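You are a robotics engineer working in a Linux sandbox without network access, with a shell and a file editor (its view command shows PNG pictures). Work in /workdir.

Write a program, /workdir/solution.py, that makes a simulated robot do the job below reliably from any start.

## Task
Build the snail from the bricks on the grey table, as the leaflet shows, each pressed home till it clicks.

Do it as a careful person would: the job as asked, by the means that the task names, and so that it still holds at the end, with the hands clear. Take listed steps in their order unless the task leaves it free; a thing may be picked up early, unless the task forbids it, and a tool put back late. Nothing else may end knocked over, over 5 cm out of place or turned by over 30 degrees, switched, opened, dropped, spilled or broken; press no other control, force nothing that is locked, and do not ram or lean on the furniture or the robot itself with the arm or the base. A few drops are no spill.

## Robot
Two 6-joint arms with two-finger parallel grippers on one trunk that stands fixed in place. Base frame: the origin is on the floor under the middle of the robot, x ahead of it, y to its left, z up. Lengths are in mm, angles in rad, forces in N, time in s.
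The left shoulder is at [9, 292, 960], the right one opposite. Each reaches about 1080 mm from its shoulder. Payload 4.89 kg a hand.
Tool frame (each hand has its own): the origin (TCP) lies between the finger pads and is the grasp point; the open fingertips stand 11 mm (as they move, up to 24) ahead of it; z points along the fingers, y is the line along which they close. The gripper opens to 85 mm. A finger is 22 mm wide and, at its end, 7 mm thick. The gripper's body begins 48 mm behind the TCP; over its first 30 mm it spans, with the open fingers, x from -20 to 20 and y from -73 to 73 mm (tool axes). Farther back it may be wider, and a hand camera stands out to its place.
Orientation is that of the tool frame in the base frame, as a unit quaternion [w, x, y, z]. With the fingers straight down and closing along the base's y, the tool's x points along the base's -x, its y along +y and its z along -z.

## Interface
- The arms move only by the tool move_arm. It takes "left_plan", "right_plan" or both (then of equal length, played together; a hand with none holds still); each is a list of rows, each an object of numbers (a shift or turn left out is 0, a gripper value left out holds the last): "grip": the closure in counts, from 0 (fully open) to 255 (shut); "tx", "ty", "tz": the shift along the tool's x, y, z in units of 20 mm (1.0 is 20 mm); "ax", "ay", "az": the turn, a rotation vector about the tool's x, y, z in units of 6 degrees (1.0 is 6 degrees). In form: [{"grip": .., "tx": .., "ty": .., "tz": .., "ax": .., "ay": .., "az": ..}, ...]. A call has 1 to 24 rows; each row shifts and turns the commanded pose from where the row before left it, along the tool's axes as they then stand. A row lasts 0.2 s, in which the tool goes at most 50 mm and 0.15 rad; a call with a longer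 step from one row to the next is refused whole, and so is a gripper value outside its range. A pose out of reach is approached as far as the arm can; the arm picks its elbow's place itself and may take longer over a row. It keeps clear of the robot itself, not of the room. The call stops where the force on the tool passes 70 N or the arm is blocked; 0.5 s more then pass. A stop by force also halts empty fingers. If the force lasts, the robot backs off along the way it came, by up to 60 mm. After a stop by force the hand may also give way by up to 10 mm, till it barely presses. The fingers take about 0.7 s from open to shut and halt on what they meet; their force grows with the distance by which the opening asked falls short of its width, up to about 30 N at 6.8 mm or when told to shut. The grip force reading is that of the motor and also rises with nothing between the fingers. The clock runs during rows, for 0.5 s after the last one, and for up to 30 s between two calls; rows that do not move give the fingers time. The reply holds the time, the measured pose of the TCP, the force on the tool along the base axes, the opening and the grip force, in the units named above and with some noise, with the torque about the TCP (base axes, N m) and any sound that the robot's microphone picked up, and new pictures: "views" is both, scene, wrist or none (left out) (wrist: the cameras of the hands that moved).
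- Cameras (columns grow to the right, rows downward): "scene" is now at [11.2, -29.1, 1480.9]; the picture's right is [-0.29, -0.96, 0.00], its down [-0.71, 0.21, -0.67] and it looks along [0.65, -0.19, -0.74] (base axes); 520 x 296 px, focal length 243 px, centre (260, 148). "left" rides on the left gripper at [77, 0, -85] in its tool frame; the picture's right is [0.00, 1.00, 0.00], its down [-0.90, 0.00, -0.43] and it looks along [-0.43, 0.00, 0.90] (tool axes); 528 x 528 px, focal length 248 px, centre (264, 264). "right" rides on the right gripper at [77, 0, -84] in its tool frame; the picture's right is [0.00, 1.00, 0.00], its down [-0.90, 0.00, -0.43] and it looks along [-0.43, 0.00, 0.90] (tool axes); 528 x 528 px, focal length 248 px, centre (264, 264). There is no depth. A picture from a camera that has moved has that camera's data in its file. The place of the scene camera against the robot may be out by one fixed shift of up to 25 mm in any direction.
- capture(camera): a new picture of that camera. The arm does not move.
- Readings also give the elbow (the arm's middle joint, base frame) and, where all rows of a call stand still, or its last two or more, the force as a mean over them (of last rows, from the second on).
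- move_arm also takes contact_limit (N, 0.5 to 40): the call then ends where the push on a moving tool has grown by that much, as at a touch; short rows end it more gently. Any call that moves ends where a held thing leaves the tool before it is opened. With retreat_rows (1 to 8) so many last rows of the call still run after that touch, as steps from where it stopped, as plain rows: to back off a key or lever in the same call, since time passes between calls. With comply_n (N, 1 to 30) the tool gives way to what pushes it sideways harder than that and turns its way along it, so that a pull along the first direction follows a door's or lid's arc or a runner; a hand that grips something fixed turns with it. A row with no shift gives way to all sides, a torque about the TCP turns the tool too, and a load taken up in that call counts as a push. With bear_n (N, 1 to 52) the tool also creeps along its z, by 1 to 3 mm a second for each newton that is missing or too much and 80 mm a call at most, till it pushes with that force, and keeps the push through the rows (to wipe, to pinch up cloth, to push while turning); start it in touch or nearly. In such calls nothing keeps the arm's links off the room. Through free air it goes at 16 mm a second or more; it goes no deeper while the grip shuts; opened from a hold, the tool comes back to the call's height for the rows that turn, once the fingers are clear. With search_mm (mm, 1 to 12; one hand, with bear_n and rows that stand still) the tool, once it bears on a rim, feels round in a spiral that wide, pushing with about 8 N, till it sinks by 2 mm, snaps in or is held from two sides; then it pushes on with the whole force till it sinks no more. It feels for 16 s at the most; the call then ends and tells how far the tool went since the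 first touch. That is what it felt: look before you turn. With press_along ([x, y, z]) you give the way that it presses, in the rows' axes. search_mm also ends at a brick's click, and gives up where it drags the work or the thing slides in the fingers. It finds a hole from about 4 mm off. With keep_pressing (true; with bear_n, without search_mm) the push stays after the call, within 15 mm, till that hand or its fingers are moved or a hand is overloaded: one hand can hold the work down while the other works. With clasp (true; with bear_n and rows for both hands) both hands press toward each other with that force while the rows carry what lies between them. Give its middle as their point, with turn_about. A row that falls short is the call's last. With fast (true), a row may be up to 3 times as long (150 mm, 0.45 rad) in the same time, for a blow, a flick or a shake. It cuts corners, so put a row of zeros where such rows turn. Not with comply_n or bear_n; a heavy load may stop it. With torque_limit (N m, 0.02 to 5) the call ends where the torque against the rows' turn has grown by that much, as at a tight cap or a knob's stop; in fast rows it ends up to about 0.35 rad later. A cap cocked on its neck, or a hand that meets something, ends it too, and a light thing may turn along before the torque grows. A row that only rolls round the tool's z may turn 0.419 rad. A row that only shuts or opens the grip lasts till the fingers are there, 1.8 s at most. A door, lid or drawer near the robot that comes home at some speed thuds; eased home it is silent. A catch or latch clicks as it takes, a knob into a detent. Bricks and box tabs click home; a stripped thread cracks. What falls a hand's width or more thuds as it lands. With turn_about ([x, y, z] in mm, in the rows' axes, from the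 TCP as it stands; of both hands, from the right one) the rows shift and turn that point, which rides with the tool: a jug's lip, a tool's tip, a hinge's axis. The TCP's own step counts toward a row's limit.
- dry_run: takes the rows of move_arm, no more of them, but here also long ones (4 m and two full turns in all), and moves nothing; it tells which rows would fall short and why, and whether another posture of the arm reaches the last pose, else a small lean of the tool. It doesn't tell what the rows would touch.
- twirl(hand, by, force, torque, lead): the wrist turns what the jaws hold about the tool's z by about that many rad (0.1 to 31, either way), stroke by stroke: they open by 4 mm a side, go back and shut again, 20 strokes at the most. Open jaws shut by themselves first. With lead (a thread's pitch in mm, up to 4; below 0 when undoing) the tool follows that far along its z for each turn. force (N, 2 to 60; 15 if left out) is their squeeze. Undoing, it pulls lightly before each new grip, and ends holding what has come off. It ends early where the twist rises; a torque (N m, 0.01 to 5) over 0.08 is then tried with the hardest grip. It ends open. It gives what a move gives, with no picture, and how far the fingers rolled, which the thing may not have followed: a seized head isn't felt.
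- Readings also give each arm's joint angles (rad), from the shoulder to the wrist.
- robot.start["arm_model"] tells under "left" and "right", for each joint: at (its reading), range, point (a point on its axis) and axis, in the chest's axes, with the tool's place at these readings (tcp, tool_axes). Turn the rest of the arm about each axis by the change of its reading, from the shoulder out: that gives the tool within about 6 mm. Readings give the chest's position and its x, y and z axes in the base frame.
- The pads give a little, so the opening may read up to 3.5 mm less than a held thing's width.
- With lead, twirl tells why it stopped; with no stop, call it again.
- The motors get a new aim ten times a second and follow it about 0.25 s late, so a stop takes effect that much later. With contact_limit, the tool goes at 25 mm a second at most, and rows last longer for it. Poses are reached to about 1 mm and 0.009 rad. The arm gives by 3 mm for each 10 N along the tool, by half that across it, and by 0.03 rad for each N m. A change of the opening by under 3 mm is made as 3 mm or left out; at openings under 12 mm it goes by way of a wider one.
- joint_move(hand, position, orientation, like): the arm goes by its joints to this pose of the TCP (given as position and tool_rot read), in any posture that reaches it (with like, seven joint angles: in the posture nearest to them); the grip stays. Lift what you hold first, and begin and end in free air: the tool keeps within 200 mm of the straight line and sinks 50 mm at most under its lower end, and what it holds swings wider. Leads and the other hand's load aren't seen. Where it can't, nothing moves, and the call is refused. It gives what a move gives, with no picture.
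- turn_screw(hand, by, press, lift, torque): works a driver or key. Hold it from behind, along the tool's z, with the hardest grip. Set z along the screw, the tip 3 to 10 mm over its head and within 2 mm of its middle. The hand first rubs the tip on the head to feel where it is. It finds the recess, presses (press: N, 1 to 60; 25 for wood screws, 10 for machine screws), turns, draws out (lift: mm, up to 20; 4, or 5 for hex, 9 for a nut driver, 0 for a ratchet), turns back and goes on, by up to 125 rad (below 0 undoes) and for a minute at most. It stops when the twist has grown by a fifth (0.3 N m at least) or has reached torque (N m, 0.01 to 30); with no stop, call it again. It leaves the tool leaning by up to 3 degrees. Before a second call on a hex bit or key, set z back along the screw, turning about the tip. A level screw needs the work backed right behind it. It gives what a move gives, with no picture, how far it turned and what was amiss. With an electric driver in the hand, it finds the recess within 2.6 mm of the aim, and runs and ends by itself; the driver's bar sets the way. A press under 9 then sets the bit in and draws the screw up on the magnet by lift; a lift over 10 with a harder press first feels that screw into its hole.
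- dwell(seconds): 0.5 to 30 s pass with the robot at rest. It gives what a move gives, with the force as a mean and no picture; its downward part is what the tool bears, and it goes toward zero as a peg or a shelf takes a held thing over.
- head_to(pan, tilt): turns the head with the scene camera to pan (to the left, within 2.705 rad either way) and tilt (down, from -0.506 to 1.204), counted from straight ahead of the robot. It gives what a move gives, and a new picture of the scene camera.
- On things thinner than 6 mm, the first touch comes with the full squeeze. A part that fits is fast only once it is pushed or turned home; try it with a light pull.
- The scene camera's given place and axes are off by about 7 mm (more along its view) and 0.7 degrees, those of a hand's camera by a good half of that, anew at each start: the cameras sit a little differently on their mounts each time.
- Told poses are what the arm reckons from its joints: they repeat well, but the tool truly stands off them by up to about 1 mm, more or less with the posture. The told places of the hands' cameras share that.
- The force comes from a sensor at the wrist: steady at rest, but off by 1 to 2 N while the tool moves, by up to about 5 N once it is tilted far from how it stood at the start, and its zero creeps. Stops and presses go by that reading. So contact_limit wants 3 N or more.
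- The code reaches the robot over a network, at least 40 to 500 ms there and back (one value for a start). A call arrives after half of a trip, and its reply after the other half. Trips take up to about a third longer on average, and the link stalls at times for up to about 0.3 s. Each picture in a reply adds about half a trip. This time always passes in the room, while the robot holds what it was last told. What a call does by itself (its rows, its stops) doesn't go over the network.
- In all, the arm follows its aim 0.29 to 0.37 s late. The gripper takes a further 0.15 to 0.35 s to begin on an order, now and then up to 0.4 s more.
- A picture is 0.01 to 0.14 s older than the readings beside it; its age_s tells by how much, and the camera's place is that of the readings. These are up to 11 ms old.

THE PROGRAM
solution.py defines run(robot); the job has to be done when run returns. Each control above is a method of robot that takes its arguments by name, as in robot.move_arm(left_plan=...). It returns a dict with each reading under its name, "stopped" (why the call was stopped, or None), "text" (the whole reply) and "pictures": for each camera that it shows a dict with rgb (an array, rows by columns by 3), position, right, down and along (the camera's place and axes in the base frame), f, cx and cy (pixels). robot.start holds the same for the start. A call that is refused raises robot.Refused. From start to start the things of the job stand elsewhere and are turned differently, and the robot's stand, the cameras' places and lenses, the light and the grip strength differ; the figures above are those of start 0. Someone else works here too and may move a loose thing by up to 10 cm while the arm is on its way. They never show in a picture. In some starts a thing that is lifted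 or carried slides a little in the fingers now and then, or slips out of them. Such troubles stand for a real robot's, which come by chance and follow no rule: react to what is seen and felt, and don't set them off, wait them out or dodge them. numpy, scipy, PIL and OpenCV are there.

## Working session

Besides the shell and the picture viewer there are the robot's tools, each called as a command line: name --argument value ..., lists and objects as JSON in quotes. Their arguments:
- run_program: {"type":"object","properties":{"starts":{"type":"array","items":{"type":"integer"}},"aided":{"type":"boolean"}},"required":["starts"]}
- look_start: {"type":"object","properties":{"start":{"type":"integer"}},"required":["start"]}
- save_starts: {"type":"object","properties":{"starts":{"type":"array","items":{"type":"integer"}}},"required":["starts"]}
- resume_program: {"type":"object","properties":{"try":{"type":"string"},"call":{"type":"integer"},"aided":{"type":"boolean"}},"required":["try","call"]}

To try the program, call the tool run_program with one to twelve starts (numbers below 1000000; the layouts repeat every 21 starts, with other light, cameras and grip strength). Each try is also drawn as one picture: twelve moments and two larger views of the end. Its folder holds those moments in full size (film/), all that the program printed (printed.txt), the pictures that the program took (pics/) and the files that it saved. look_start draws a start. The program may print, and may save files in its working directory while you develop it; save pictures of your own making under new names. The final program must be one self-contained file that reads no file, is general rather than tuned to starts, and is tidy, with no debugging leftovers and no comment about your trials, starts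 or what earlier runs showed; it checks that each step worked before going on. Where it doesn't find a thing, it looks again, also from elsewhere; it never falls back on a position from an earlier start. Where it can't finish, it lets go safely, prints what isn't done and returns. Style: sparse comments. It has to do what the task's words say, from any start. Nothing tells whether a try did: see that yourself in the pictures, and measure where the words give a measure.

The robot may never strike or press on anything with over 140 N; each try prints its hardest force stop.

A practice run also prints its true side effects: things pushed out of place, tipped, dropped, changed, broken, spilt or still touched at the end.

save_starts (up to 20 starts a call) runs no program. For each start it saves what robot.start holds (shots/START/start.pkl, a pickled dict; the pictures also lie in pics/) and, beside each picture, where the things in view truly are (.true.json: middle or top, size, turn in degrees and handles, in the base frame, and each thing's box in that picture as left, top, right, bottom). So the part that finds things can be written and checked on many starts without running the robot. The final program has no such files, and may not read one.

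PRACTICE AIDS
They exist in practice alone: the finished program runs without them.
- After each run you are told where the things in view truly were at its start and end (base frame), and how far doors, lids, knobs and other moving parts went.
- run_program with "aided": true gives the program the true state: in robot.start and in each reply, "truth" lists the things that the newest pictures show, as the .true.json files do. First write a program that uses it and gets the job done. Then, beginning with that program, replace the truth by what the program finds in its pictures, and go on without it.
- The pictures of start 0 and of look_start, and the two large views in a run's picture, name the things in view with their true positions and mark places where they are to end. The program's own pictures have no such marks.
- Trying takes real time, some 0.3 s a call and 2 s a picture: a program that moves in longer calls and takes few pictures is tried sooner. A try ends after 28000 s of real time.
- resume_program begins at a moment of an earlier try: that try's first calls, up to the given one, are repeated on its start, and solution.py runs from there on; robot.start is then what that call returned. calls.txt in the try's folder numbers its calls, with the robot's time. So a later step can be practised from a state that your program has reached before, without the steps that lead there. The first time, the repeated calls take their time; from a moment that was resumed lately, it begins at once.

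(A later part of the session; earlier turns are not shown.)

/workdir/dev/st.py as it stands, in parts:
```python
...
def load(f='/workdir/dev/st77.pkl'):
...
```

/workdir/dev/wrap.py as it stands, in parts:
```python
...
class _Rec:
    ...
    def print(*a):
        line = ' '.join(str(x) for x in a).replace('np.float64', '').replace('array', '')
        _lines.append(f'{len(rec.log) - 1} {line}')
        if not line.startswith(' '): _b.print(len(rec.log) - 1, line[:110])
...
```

View /workdir/runs/026_start20/film.png

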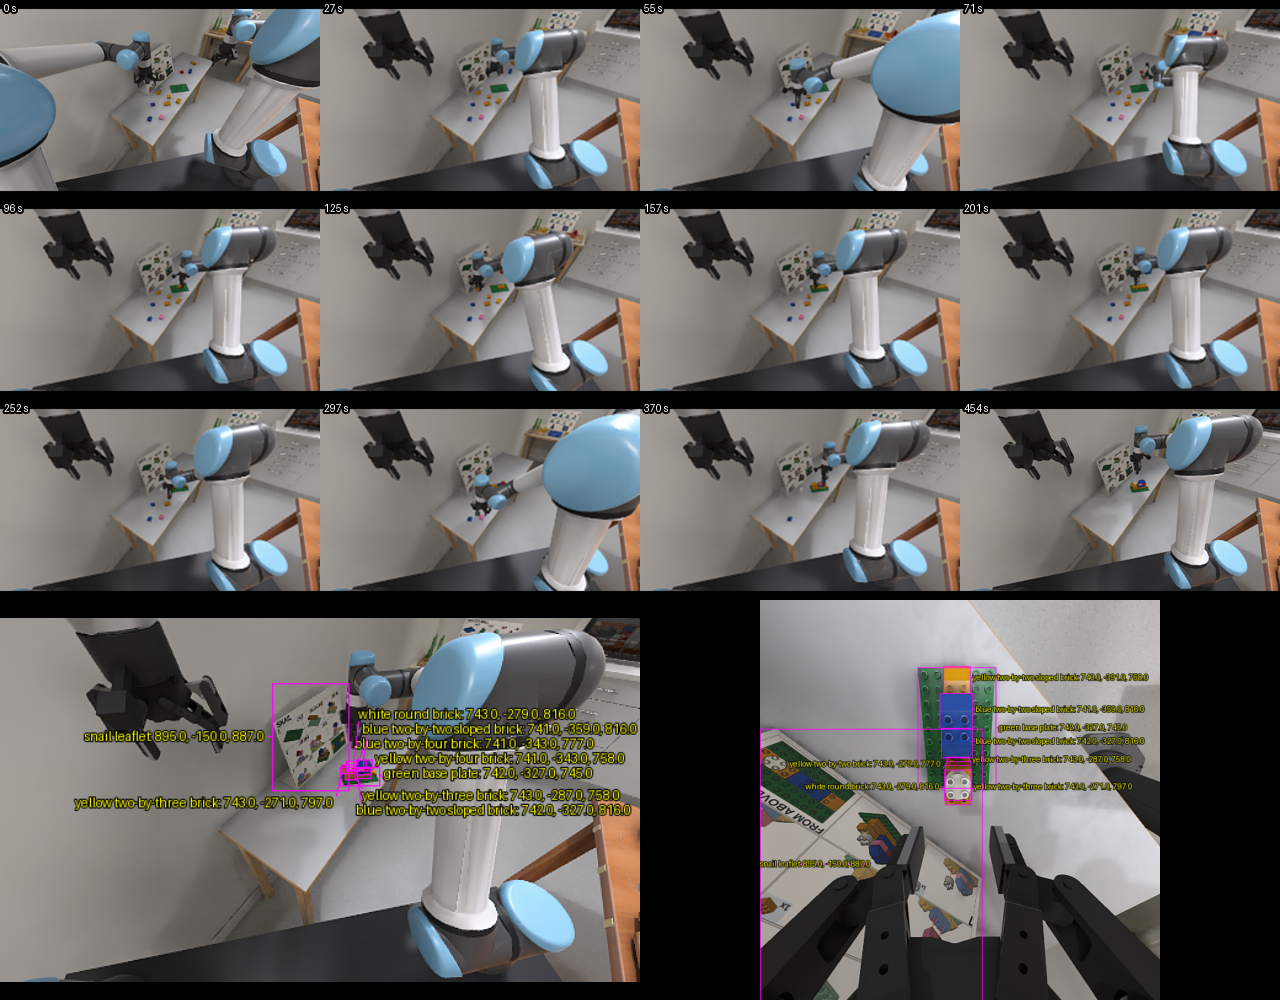

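View /workdir/runs/026_start53/film.png

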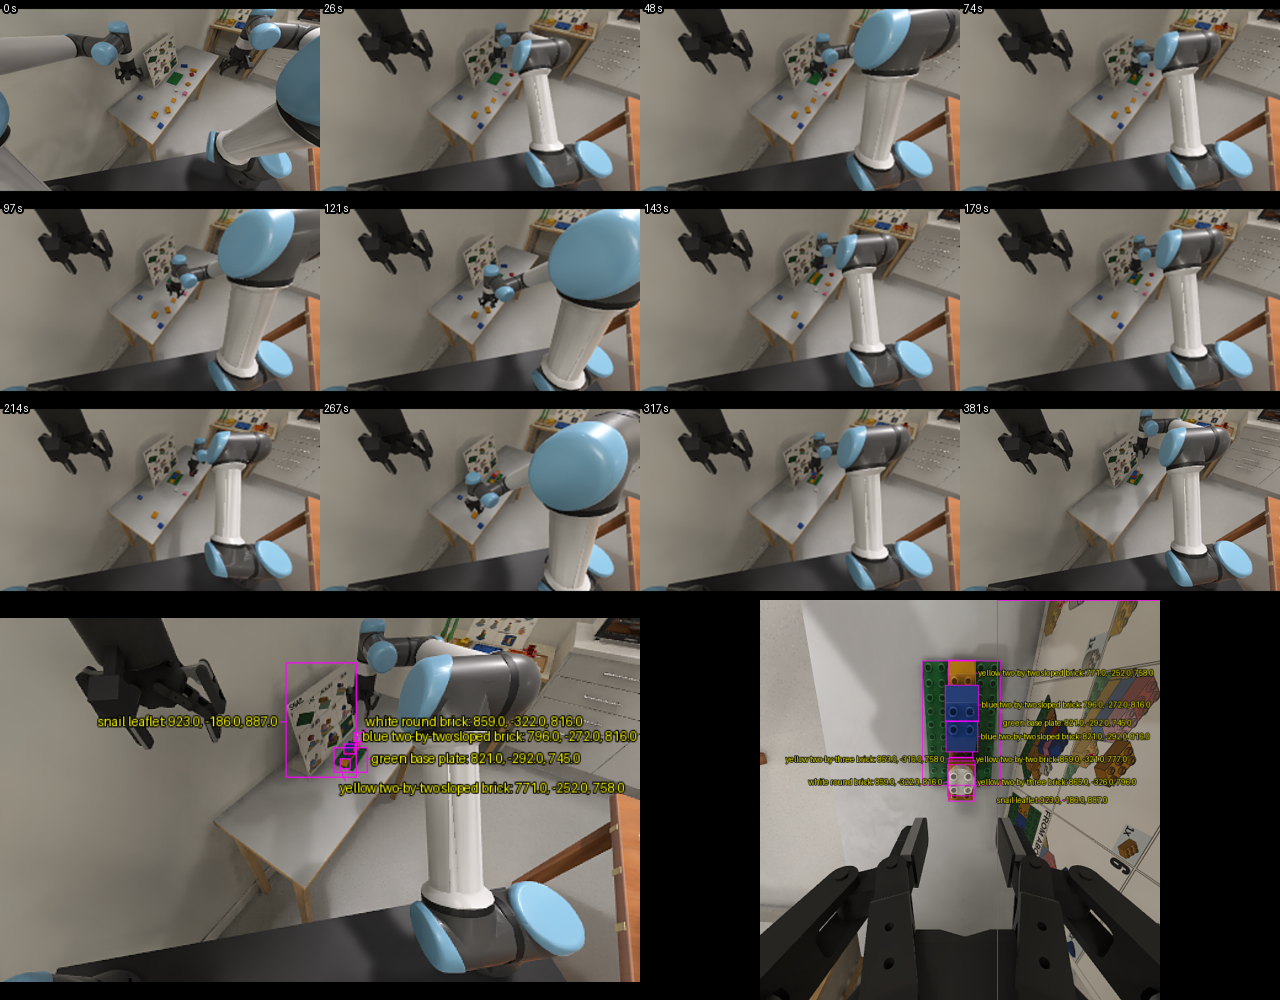

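```bash
cd /workdir; python3 - <<'E'
import json, numpy as np, cv2
d='runs/026_start41/pics/'
names=['000_right','002_right','004_right','005_right','012_right','014_right','015_right','017_right','019_right','025_right','027_right','035_right']
tiles=[]
for n in names:
    im=cv2.imread(d+n+'.png'); j=json.load(open(d+n+'.json'))
    hsv=cv2.cvtColor(im,cv2.COLOR_BGR2HSV)
    m=((hsv[...,0]>45)&(hsv[...,0]<85)&(hsv[...,1]>90)&(hsv[...,2]>25)).astype(np.uint8)
    m=cv2.morphologyEx(m,cv2.MORPH_CLOSE,np.ones((5,5),np.uint8))
    k,lab,st,c=cv2.connectedComponentsWithStats(m)
    out=''
    if k>1:
        i=1+np.argmax(st[1:,4]); v,u=np.nonzero(lab==i)
        P=np.array(j['position']);R=np.array(j['right']);D=np.array(j['down']);A=np.array(j['along'])
        r=A+np.outer((u-j['cx'])/j['f'],R)+np.outer((v-j['cy'])/j['f'],D)
        p=P+r*((748-P[2])/r[:,2])[:,None]
        rect=cv2.minAreaRect(p[:,:2].astype(np.float32))
        out=str(np.round(rect[0]))+str(np.round(rect[1]))+' %.0f'%rect[2]
    print(n,np.round(j['position']),out)
    t=cv2.resize(im,(330,330)); cv2.putText(t,n,(4,18),0,0.6,(0,255,255),2); tiles.append(t)
cv2.imwrite('/tmp/s41.png',np.vstack([np.hstack(tiles[i:i+4]) for i in range(0,12,4)]))
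E
sed -n 1036,1106p solution.py; sed -n 1206,1257p solution.py; sed -n 1588,1692p solution.py
```

```text
000_right [ 315. -458. 1069.] [ 737. -329.][155. 103.] 90
002_right [ 456. -577. 1034.] [ 733. -329.][163. 100.] 89
004_right [ 404. -491. 1034.] [ 734. -329.][161. 101.] 90
005_right [ 723. -352.  950.] [ 740. -325.][163.  98.] 89
012_right [ 715. -365.  921.] [ 804. -378.][164.  99.] 89
014_right [ 712. -294.  945.] [ 803. -380.][162.  98.] 89
015_right [ 740. -351.  925.] [ 806. -356.][127.  98.] 90
017_right [ 735. -301.  926.] [ 799. -377.][162.  98.] 89
019_right [ 733. -297.  960.] [ 799. -377.][161.  98.] 89
025_right [ 773. -414.  921.] [ 802. -377.][164.  98.] 89
027_right [ 770. -343.  945.] [ 802. -379.][163.  98.] 89
035_right [1027. -617.  940.] 
        raise GiveUp("the plate was not found")

    def find_plate(self):
        table = self.table
        for spot in itertools.chain([table.plate[:3, 3]], self.spots()):
            if self.look_at(spot):
                self.see()
                if table.plate_seen:
                    return
        raise GiveUp("the plate was not found")

    def fingers_on_plate(self, drag=(0, 0, 0), doubt=10):
        """Sets the shut fingertips on the plate's studs, where they can also go along the drag."""
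        arm, table = self.arm, self.table
        plate, spin, options = table.plate, arm.posture(arm.aim)[2], []
        out = unit((plate[:3, 3] - arm.base) * (1, 1, 0))
        for place, quarter, tilt in itertools.product(box((0, -32, 32, -64, 64), (0, -32, 32), [THICK + STUD]),
                                                      range(4), (0, 0.3, 0.6)):
            axes = turn(np.cross(out, UP) * tilt) @ tool_pose(0, yaw_of(plate) + quarter * np.pi / 2)[:3, :3]
            T = frame(apply(plate, place) - axes[:, 2] * fingertip(0) + UP * 12 * tilt, axes)
            options.append((norm(place[:2]) / 25 + 15 * tilt + abs(arm.posture(T)[2] - spin), T))
        for _, T in sorted(options, key=lambda option: option[0]):
            over, moved = raised(T, 35), frame(drag) @ raised(T, 8)
            if self.slack([over, raised(T, 8)], 0) > 5 and self.slack([moved], 0, [*table.loose, *table.built]) > 5:
                self.travel(over, gap=0)
                if self.shift(raised(T, -doubt), 1.5, contact_limit=4):
                    return
                self.shift(over)
                raise Mishap("the fingers missed the plate")
        raise GiveUp("the plate is out of reach")

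    def touch_plate(self):
        self.fingers_on_plate(doubt=20)
        points = apply(self.arm.pose, hand_points(0))
        self.shift(raised(self.arm.aim, 40))
        return np.r_[points[points[:, 2] < points[:, 2].min() + 1, :2].mean(0), points[:, 2].min()]

    def calibrate(self, touch):
        """Works out how the camera sits on the hand from views of the plate and a touch on its studs."""
        table, seen, level = self.table, [], touch[2] - STUD - THICK
        facing = np.arctan2(*(table.plate[:3, 3] - self.arm.base)[1::-1])
        for yaw, offset, distance in ((0, -35, 175), (0, 35, 200), (1.5, 0, 180), (-1.5, 0, 180)):
            if self.look_at(apply(table.plate, [offset, 0, 0]), distance, facing + yaw):
                view = self.view()
                fit = table.fit_plate(view, height=5)
                if fit and len(fit.studs) > 25:
                    seen.append((view, fit))
        if len(seen) < 3:
            return False

        def residuals(x):
            for view, _ in seen:
                view.remount(nudge(x[:6]))
            T = flat(x[6], x[7], level, x[8])
            misses = [view.project(apply(T, fit.studs)) - fit.pixels for view, fit in seen]
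            return np.r_[np.concatenate(misses).ravel() * 0.5, x[:3] / 4, x[3:6] / 0.005]

        result = least_squares(residuals, np.r_[np.zeros(6), table.plate[:2, 3], yaw_of(table.plate)])
        plate = flat(*result.x[6:8], level, result.x[8])
        missed = (abs(apply(inv(plate), touch)[:2]) > SHAPES["plate"].studs.max(0)[:2] + 4).any()
        if missed or np.std(residuals(result.x)[:-6]) > 0.25:
            return False
        self.mount, table.level, table.plate, table.loose = nudge(result.x[:6]), level, plate, []
        views, pixels = self.sheet_views
        for view in views:
            view.remount(self.mount)
        table.leaflet = Leaflet(triangulate(*views, *pixels)[0], level)
        for view, _ in seen:
            table.update(view)
        return True

        return self.arm.clicks - self.arm.pops >= len(self.table.built)

    def prepare(self, target):
        for _ in range(6):
            try:
                if self.table.plate is None:
                    self.first_plate(self.scout(target))
                else:
                    self.find_plate()
                if self.calibrate(self.touch_plate()):
                    self.search(lambda: not self.table.missing())
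                    return
            except Mishap as mishap:
                print("again:", mishap)
        raise GiveUp("the plate could not be measured")

    def seat_grips(self, step, plate):
        """The step's grips with which the hand has room at its seat."""
        skip = [*self.table.loose, *self.table.built]
        return [grip for grip in step.grips
                if self.slack([raised(plate @ step.pose @ grip, h) for h in (6, 45)], OPENING, skip) > 7]

    def workable(self, plate):
        return all(self.seat_grips(step, plate) for step in self.steps[len(self.table.built):])

    def move_plate(self):
        """Slides the plate to the nearest place where the hand has room and reach all over it."""
        table, shape = self.table, SHAPES["plate"]
        corners, options = apply(table.plate, shape.corners), []
        for drag in sorted(box(np.arange(-195, 200, 15), np.arange(-195, 200, 15), [0]), key=norm)[1:]:
            swept = planes_of(np.vstack([corners, corners + drag]) * (1, 1, 9) - UP * (8 * table.level + 20))
            if (table.inland(corners + drag).min() > -25 and len(options) < 25
                    and outside(table.leaflet.planes, corners + drag).min() > 20
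                    and all(self.workable(frame(drag - unit(drag) * spare) @ table.plate) for spare in (15, 0))):
                in_way = [b for b in table.loose if outside(swept, apply(b.pose, b.shape.edge)).min() < 8]
                options.append((norm(drag) + 80 * len(in_way), drag, in_way, swept))
        if not options:
            raise GiveUp("there is no room for the plate")
        _, drag, in_way, swept = min(options, key=lambda option: option[0])
        if in_way:
            return self.relocate(in_way[0], swept)
        planned = table.plate
        self.fingers_on_plate(drag)
        self.see()
        if not table.plate_seen or norm(table.plate[:2, 3] - planned[:2, 3]) > 8:
            raise Mishap("the plate has moved")
        self.shift(raised(self.arm.aim, -5))
        self.shift(frame(drag) @ self.arm.aim, 10)
        table.plate = frame(drag) @ table.plate
        self.shift(raised(self.arm.aim, 45))
        self.find_plate()

    def advance(self):
        """Does the next thing that the next brick needs."""
        table = self.table
        step = self.steps[len(table.built)]

        def bricks():
            return [brick for brick in table.loose if (brick.colour, brick.kind) == (step.colour, step.kind)]

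        if not self.workable(table.plate):
            return self.move_plate()
        if not self.search(bricks, table.lost_at):
            raise GiveUp(f"the {step} was not found")
        grips = self.seat_grips(step, table.plate)
        choice = [brick for brick in table.loose if table.over_plate(brick.middle)] or bricks()
        for brick in sorted(set(choice) & set(bricks()), key=lambda b: norm(b.middle - table.plate[:3, 3])):
            for T, hold in self.plain_grasps(brick, step, grips)[:1]:
                self.take(brick, T, hold)
                return self.seat(step)
        self.relocate(min(choice, key=lambda b: norm(b.middle - self.arm.base)))

    def recover(self):
        """Gets clear, makes sure of the plate and frees the hand."""
        arm, table = self.arm, self.table
        with contextlib.suppress(Mishap):
            self.shift(raised(arm.pose, max(table.level + 90 - arm.pose[2, 3], 25)))
        self.find_plate()
        if self.held:
            self.put_aside()
        else:
            self.search(lambda: not table.missing(), table.lost_at, 1)

    def build(self):
        built, mishaps = self.table.built, []
        troubled, last_presses = False, 2
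        for _ in range(90):
            try:
                if troubled:
                    self.recover()
                elif len(built) < len(self.steps):
                    self.advance()
                elif self.firm:
                    return
                elif last_presses:
                    last_presses -= 1
                    self.firm_up()
                else:
                    raise GiveUp("a brick has not clicked home")
                troubled = False
            except (Mishap, self.arm.robot.Refused) as mishap:
                print("again:", mishap)
                troubled = True
                mishaps.append(len(built))
                if mishaps.count(len(built)) > 11:
                    break
        raise GiveUp("too many mishaps")

    def withdraw(self):
        """Puts down what the hand still holds, and lifts it clear."""
        arm = self.arm
            if self.held:
                self.put_aside()
        if self.held:
            arm.go(raised(arm.aim, self.table.level + 20 - arm.aim[2, 3]), 3, contact_limit=4)
            self.release(arm.gap + 14)
        if self.table.level is not None:
            arm.go(raised(arm.aim, np.clip(self.table.level + 200 - arm.aim[2, 3], 0, 120)))


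def find_work(robot):
    """Roughly where the green plate lies, from the head's camera."""
    reply = robot.start
    for pan in (None, -0.7, 0.7, 0):
        if pan is not None:
            reply = robot.head_to(pan=pan, tilt=0.8)
        view = View(reply["pictures"]["scene"])
        _, _, stats, middles = cv2.connectedComponentsWithStats(np.uint8(view.colour == COLOURS.index("green")))
        places, areas = view.on_level(middles[1:], 750), stats[1:, cv2.CC_STAT_AREA]
        areas = areas * (norm(places[:, :2]) < 1300)
        if len(areas) and areas.max() > 40:
            places = places[areas > 0.4 * areas.max()]
            return places[norm(places[:, :2]).argmin()]
    raise GiveUp("the plate was not found")


def run(robot):
    builder = None
    try:
        target = find_work(robot)
        hand, idle = ("left", "right") if target[1] > 0 else ("right", "left")
        other = Arm(robot, idle)
        other.go(frame([330, np.sign(other.base[1]) * 130, 1250], other.pose[:3, :3]))
        builder = Builder(robot, hand)
        builder.prepare(target)
        builder.build()
    except Exception as reason:
        print("stopped:", reason)
    if builder:
        with contextlib.suppress(robot.Refused):
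            builder.withdraw()
    left = [f"{colour} {kind}" for colour, kind, *_ in SNAIL[len(builder.table.built) if builder else 0:]]
    if left:
        print("not built in:", ", ".join(left))
    else:
        print("the snail is built" if builder.firm else "all bricks are in place, but not all are pressed home")
```

View /tmp/s41.png

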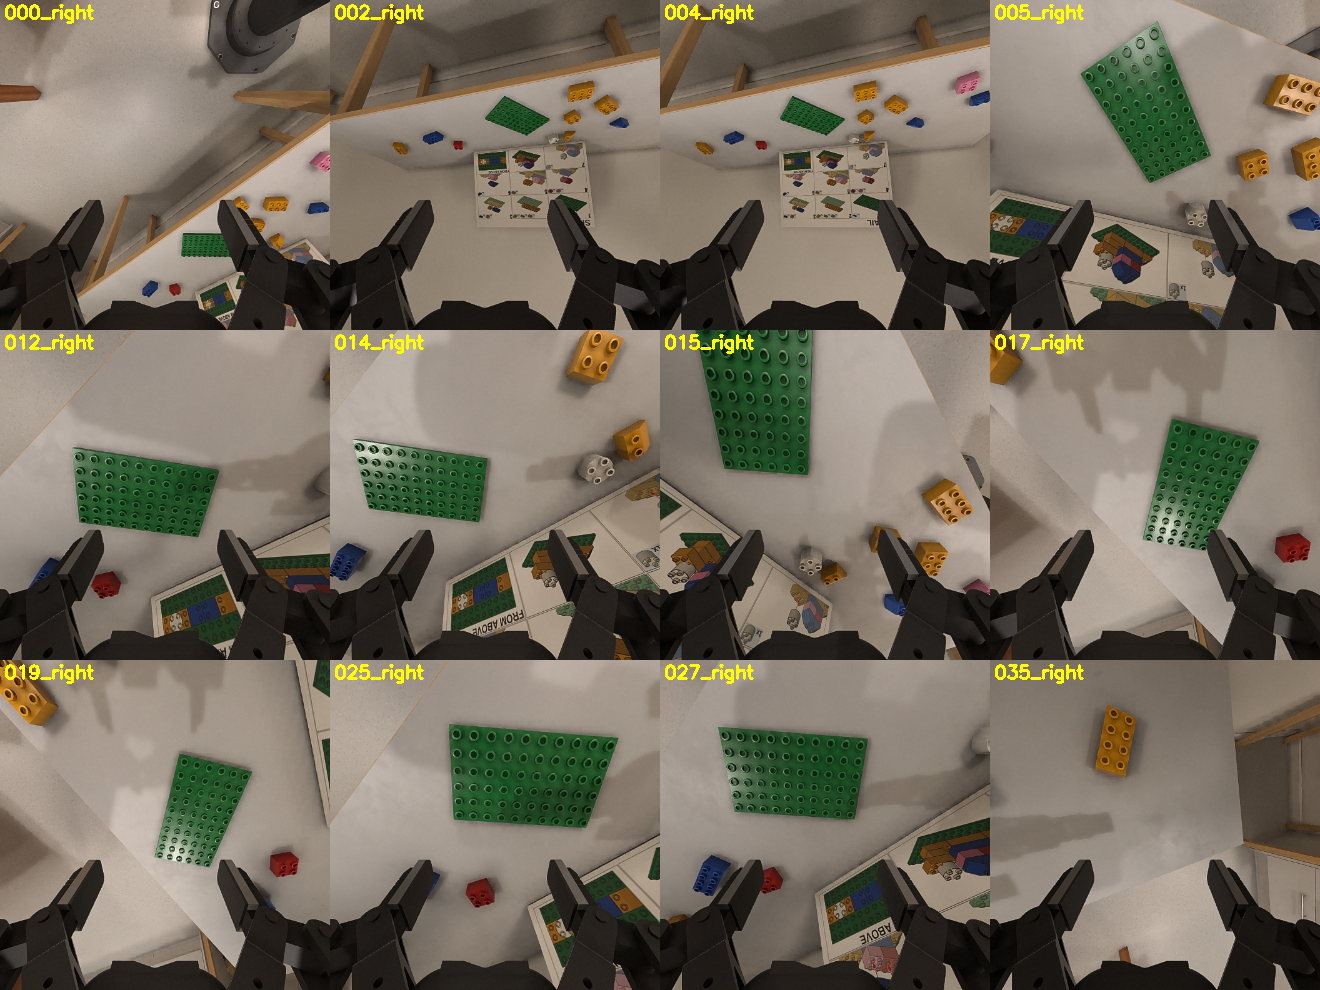

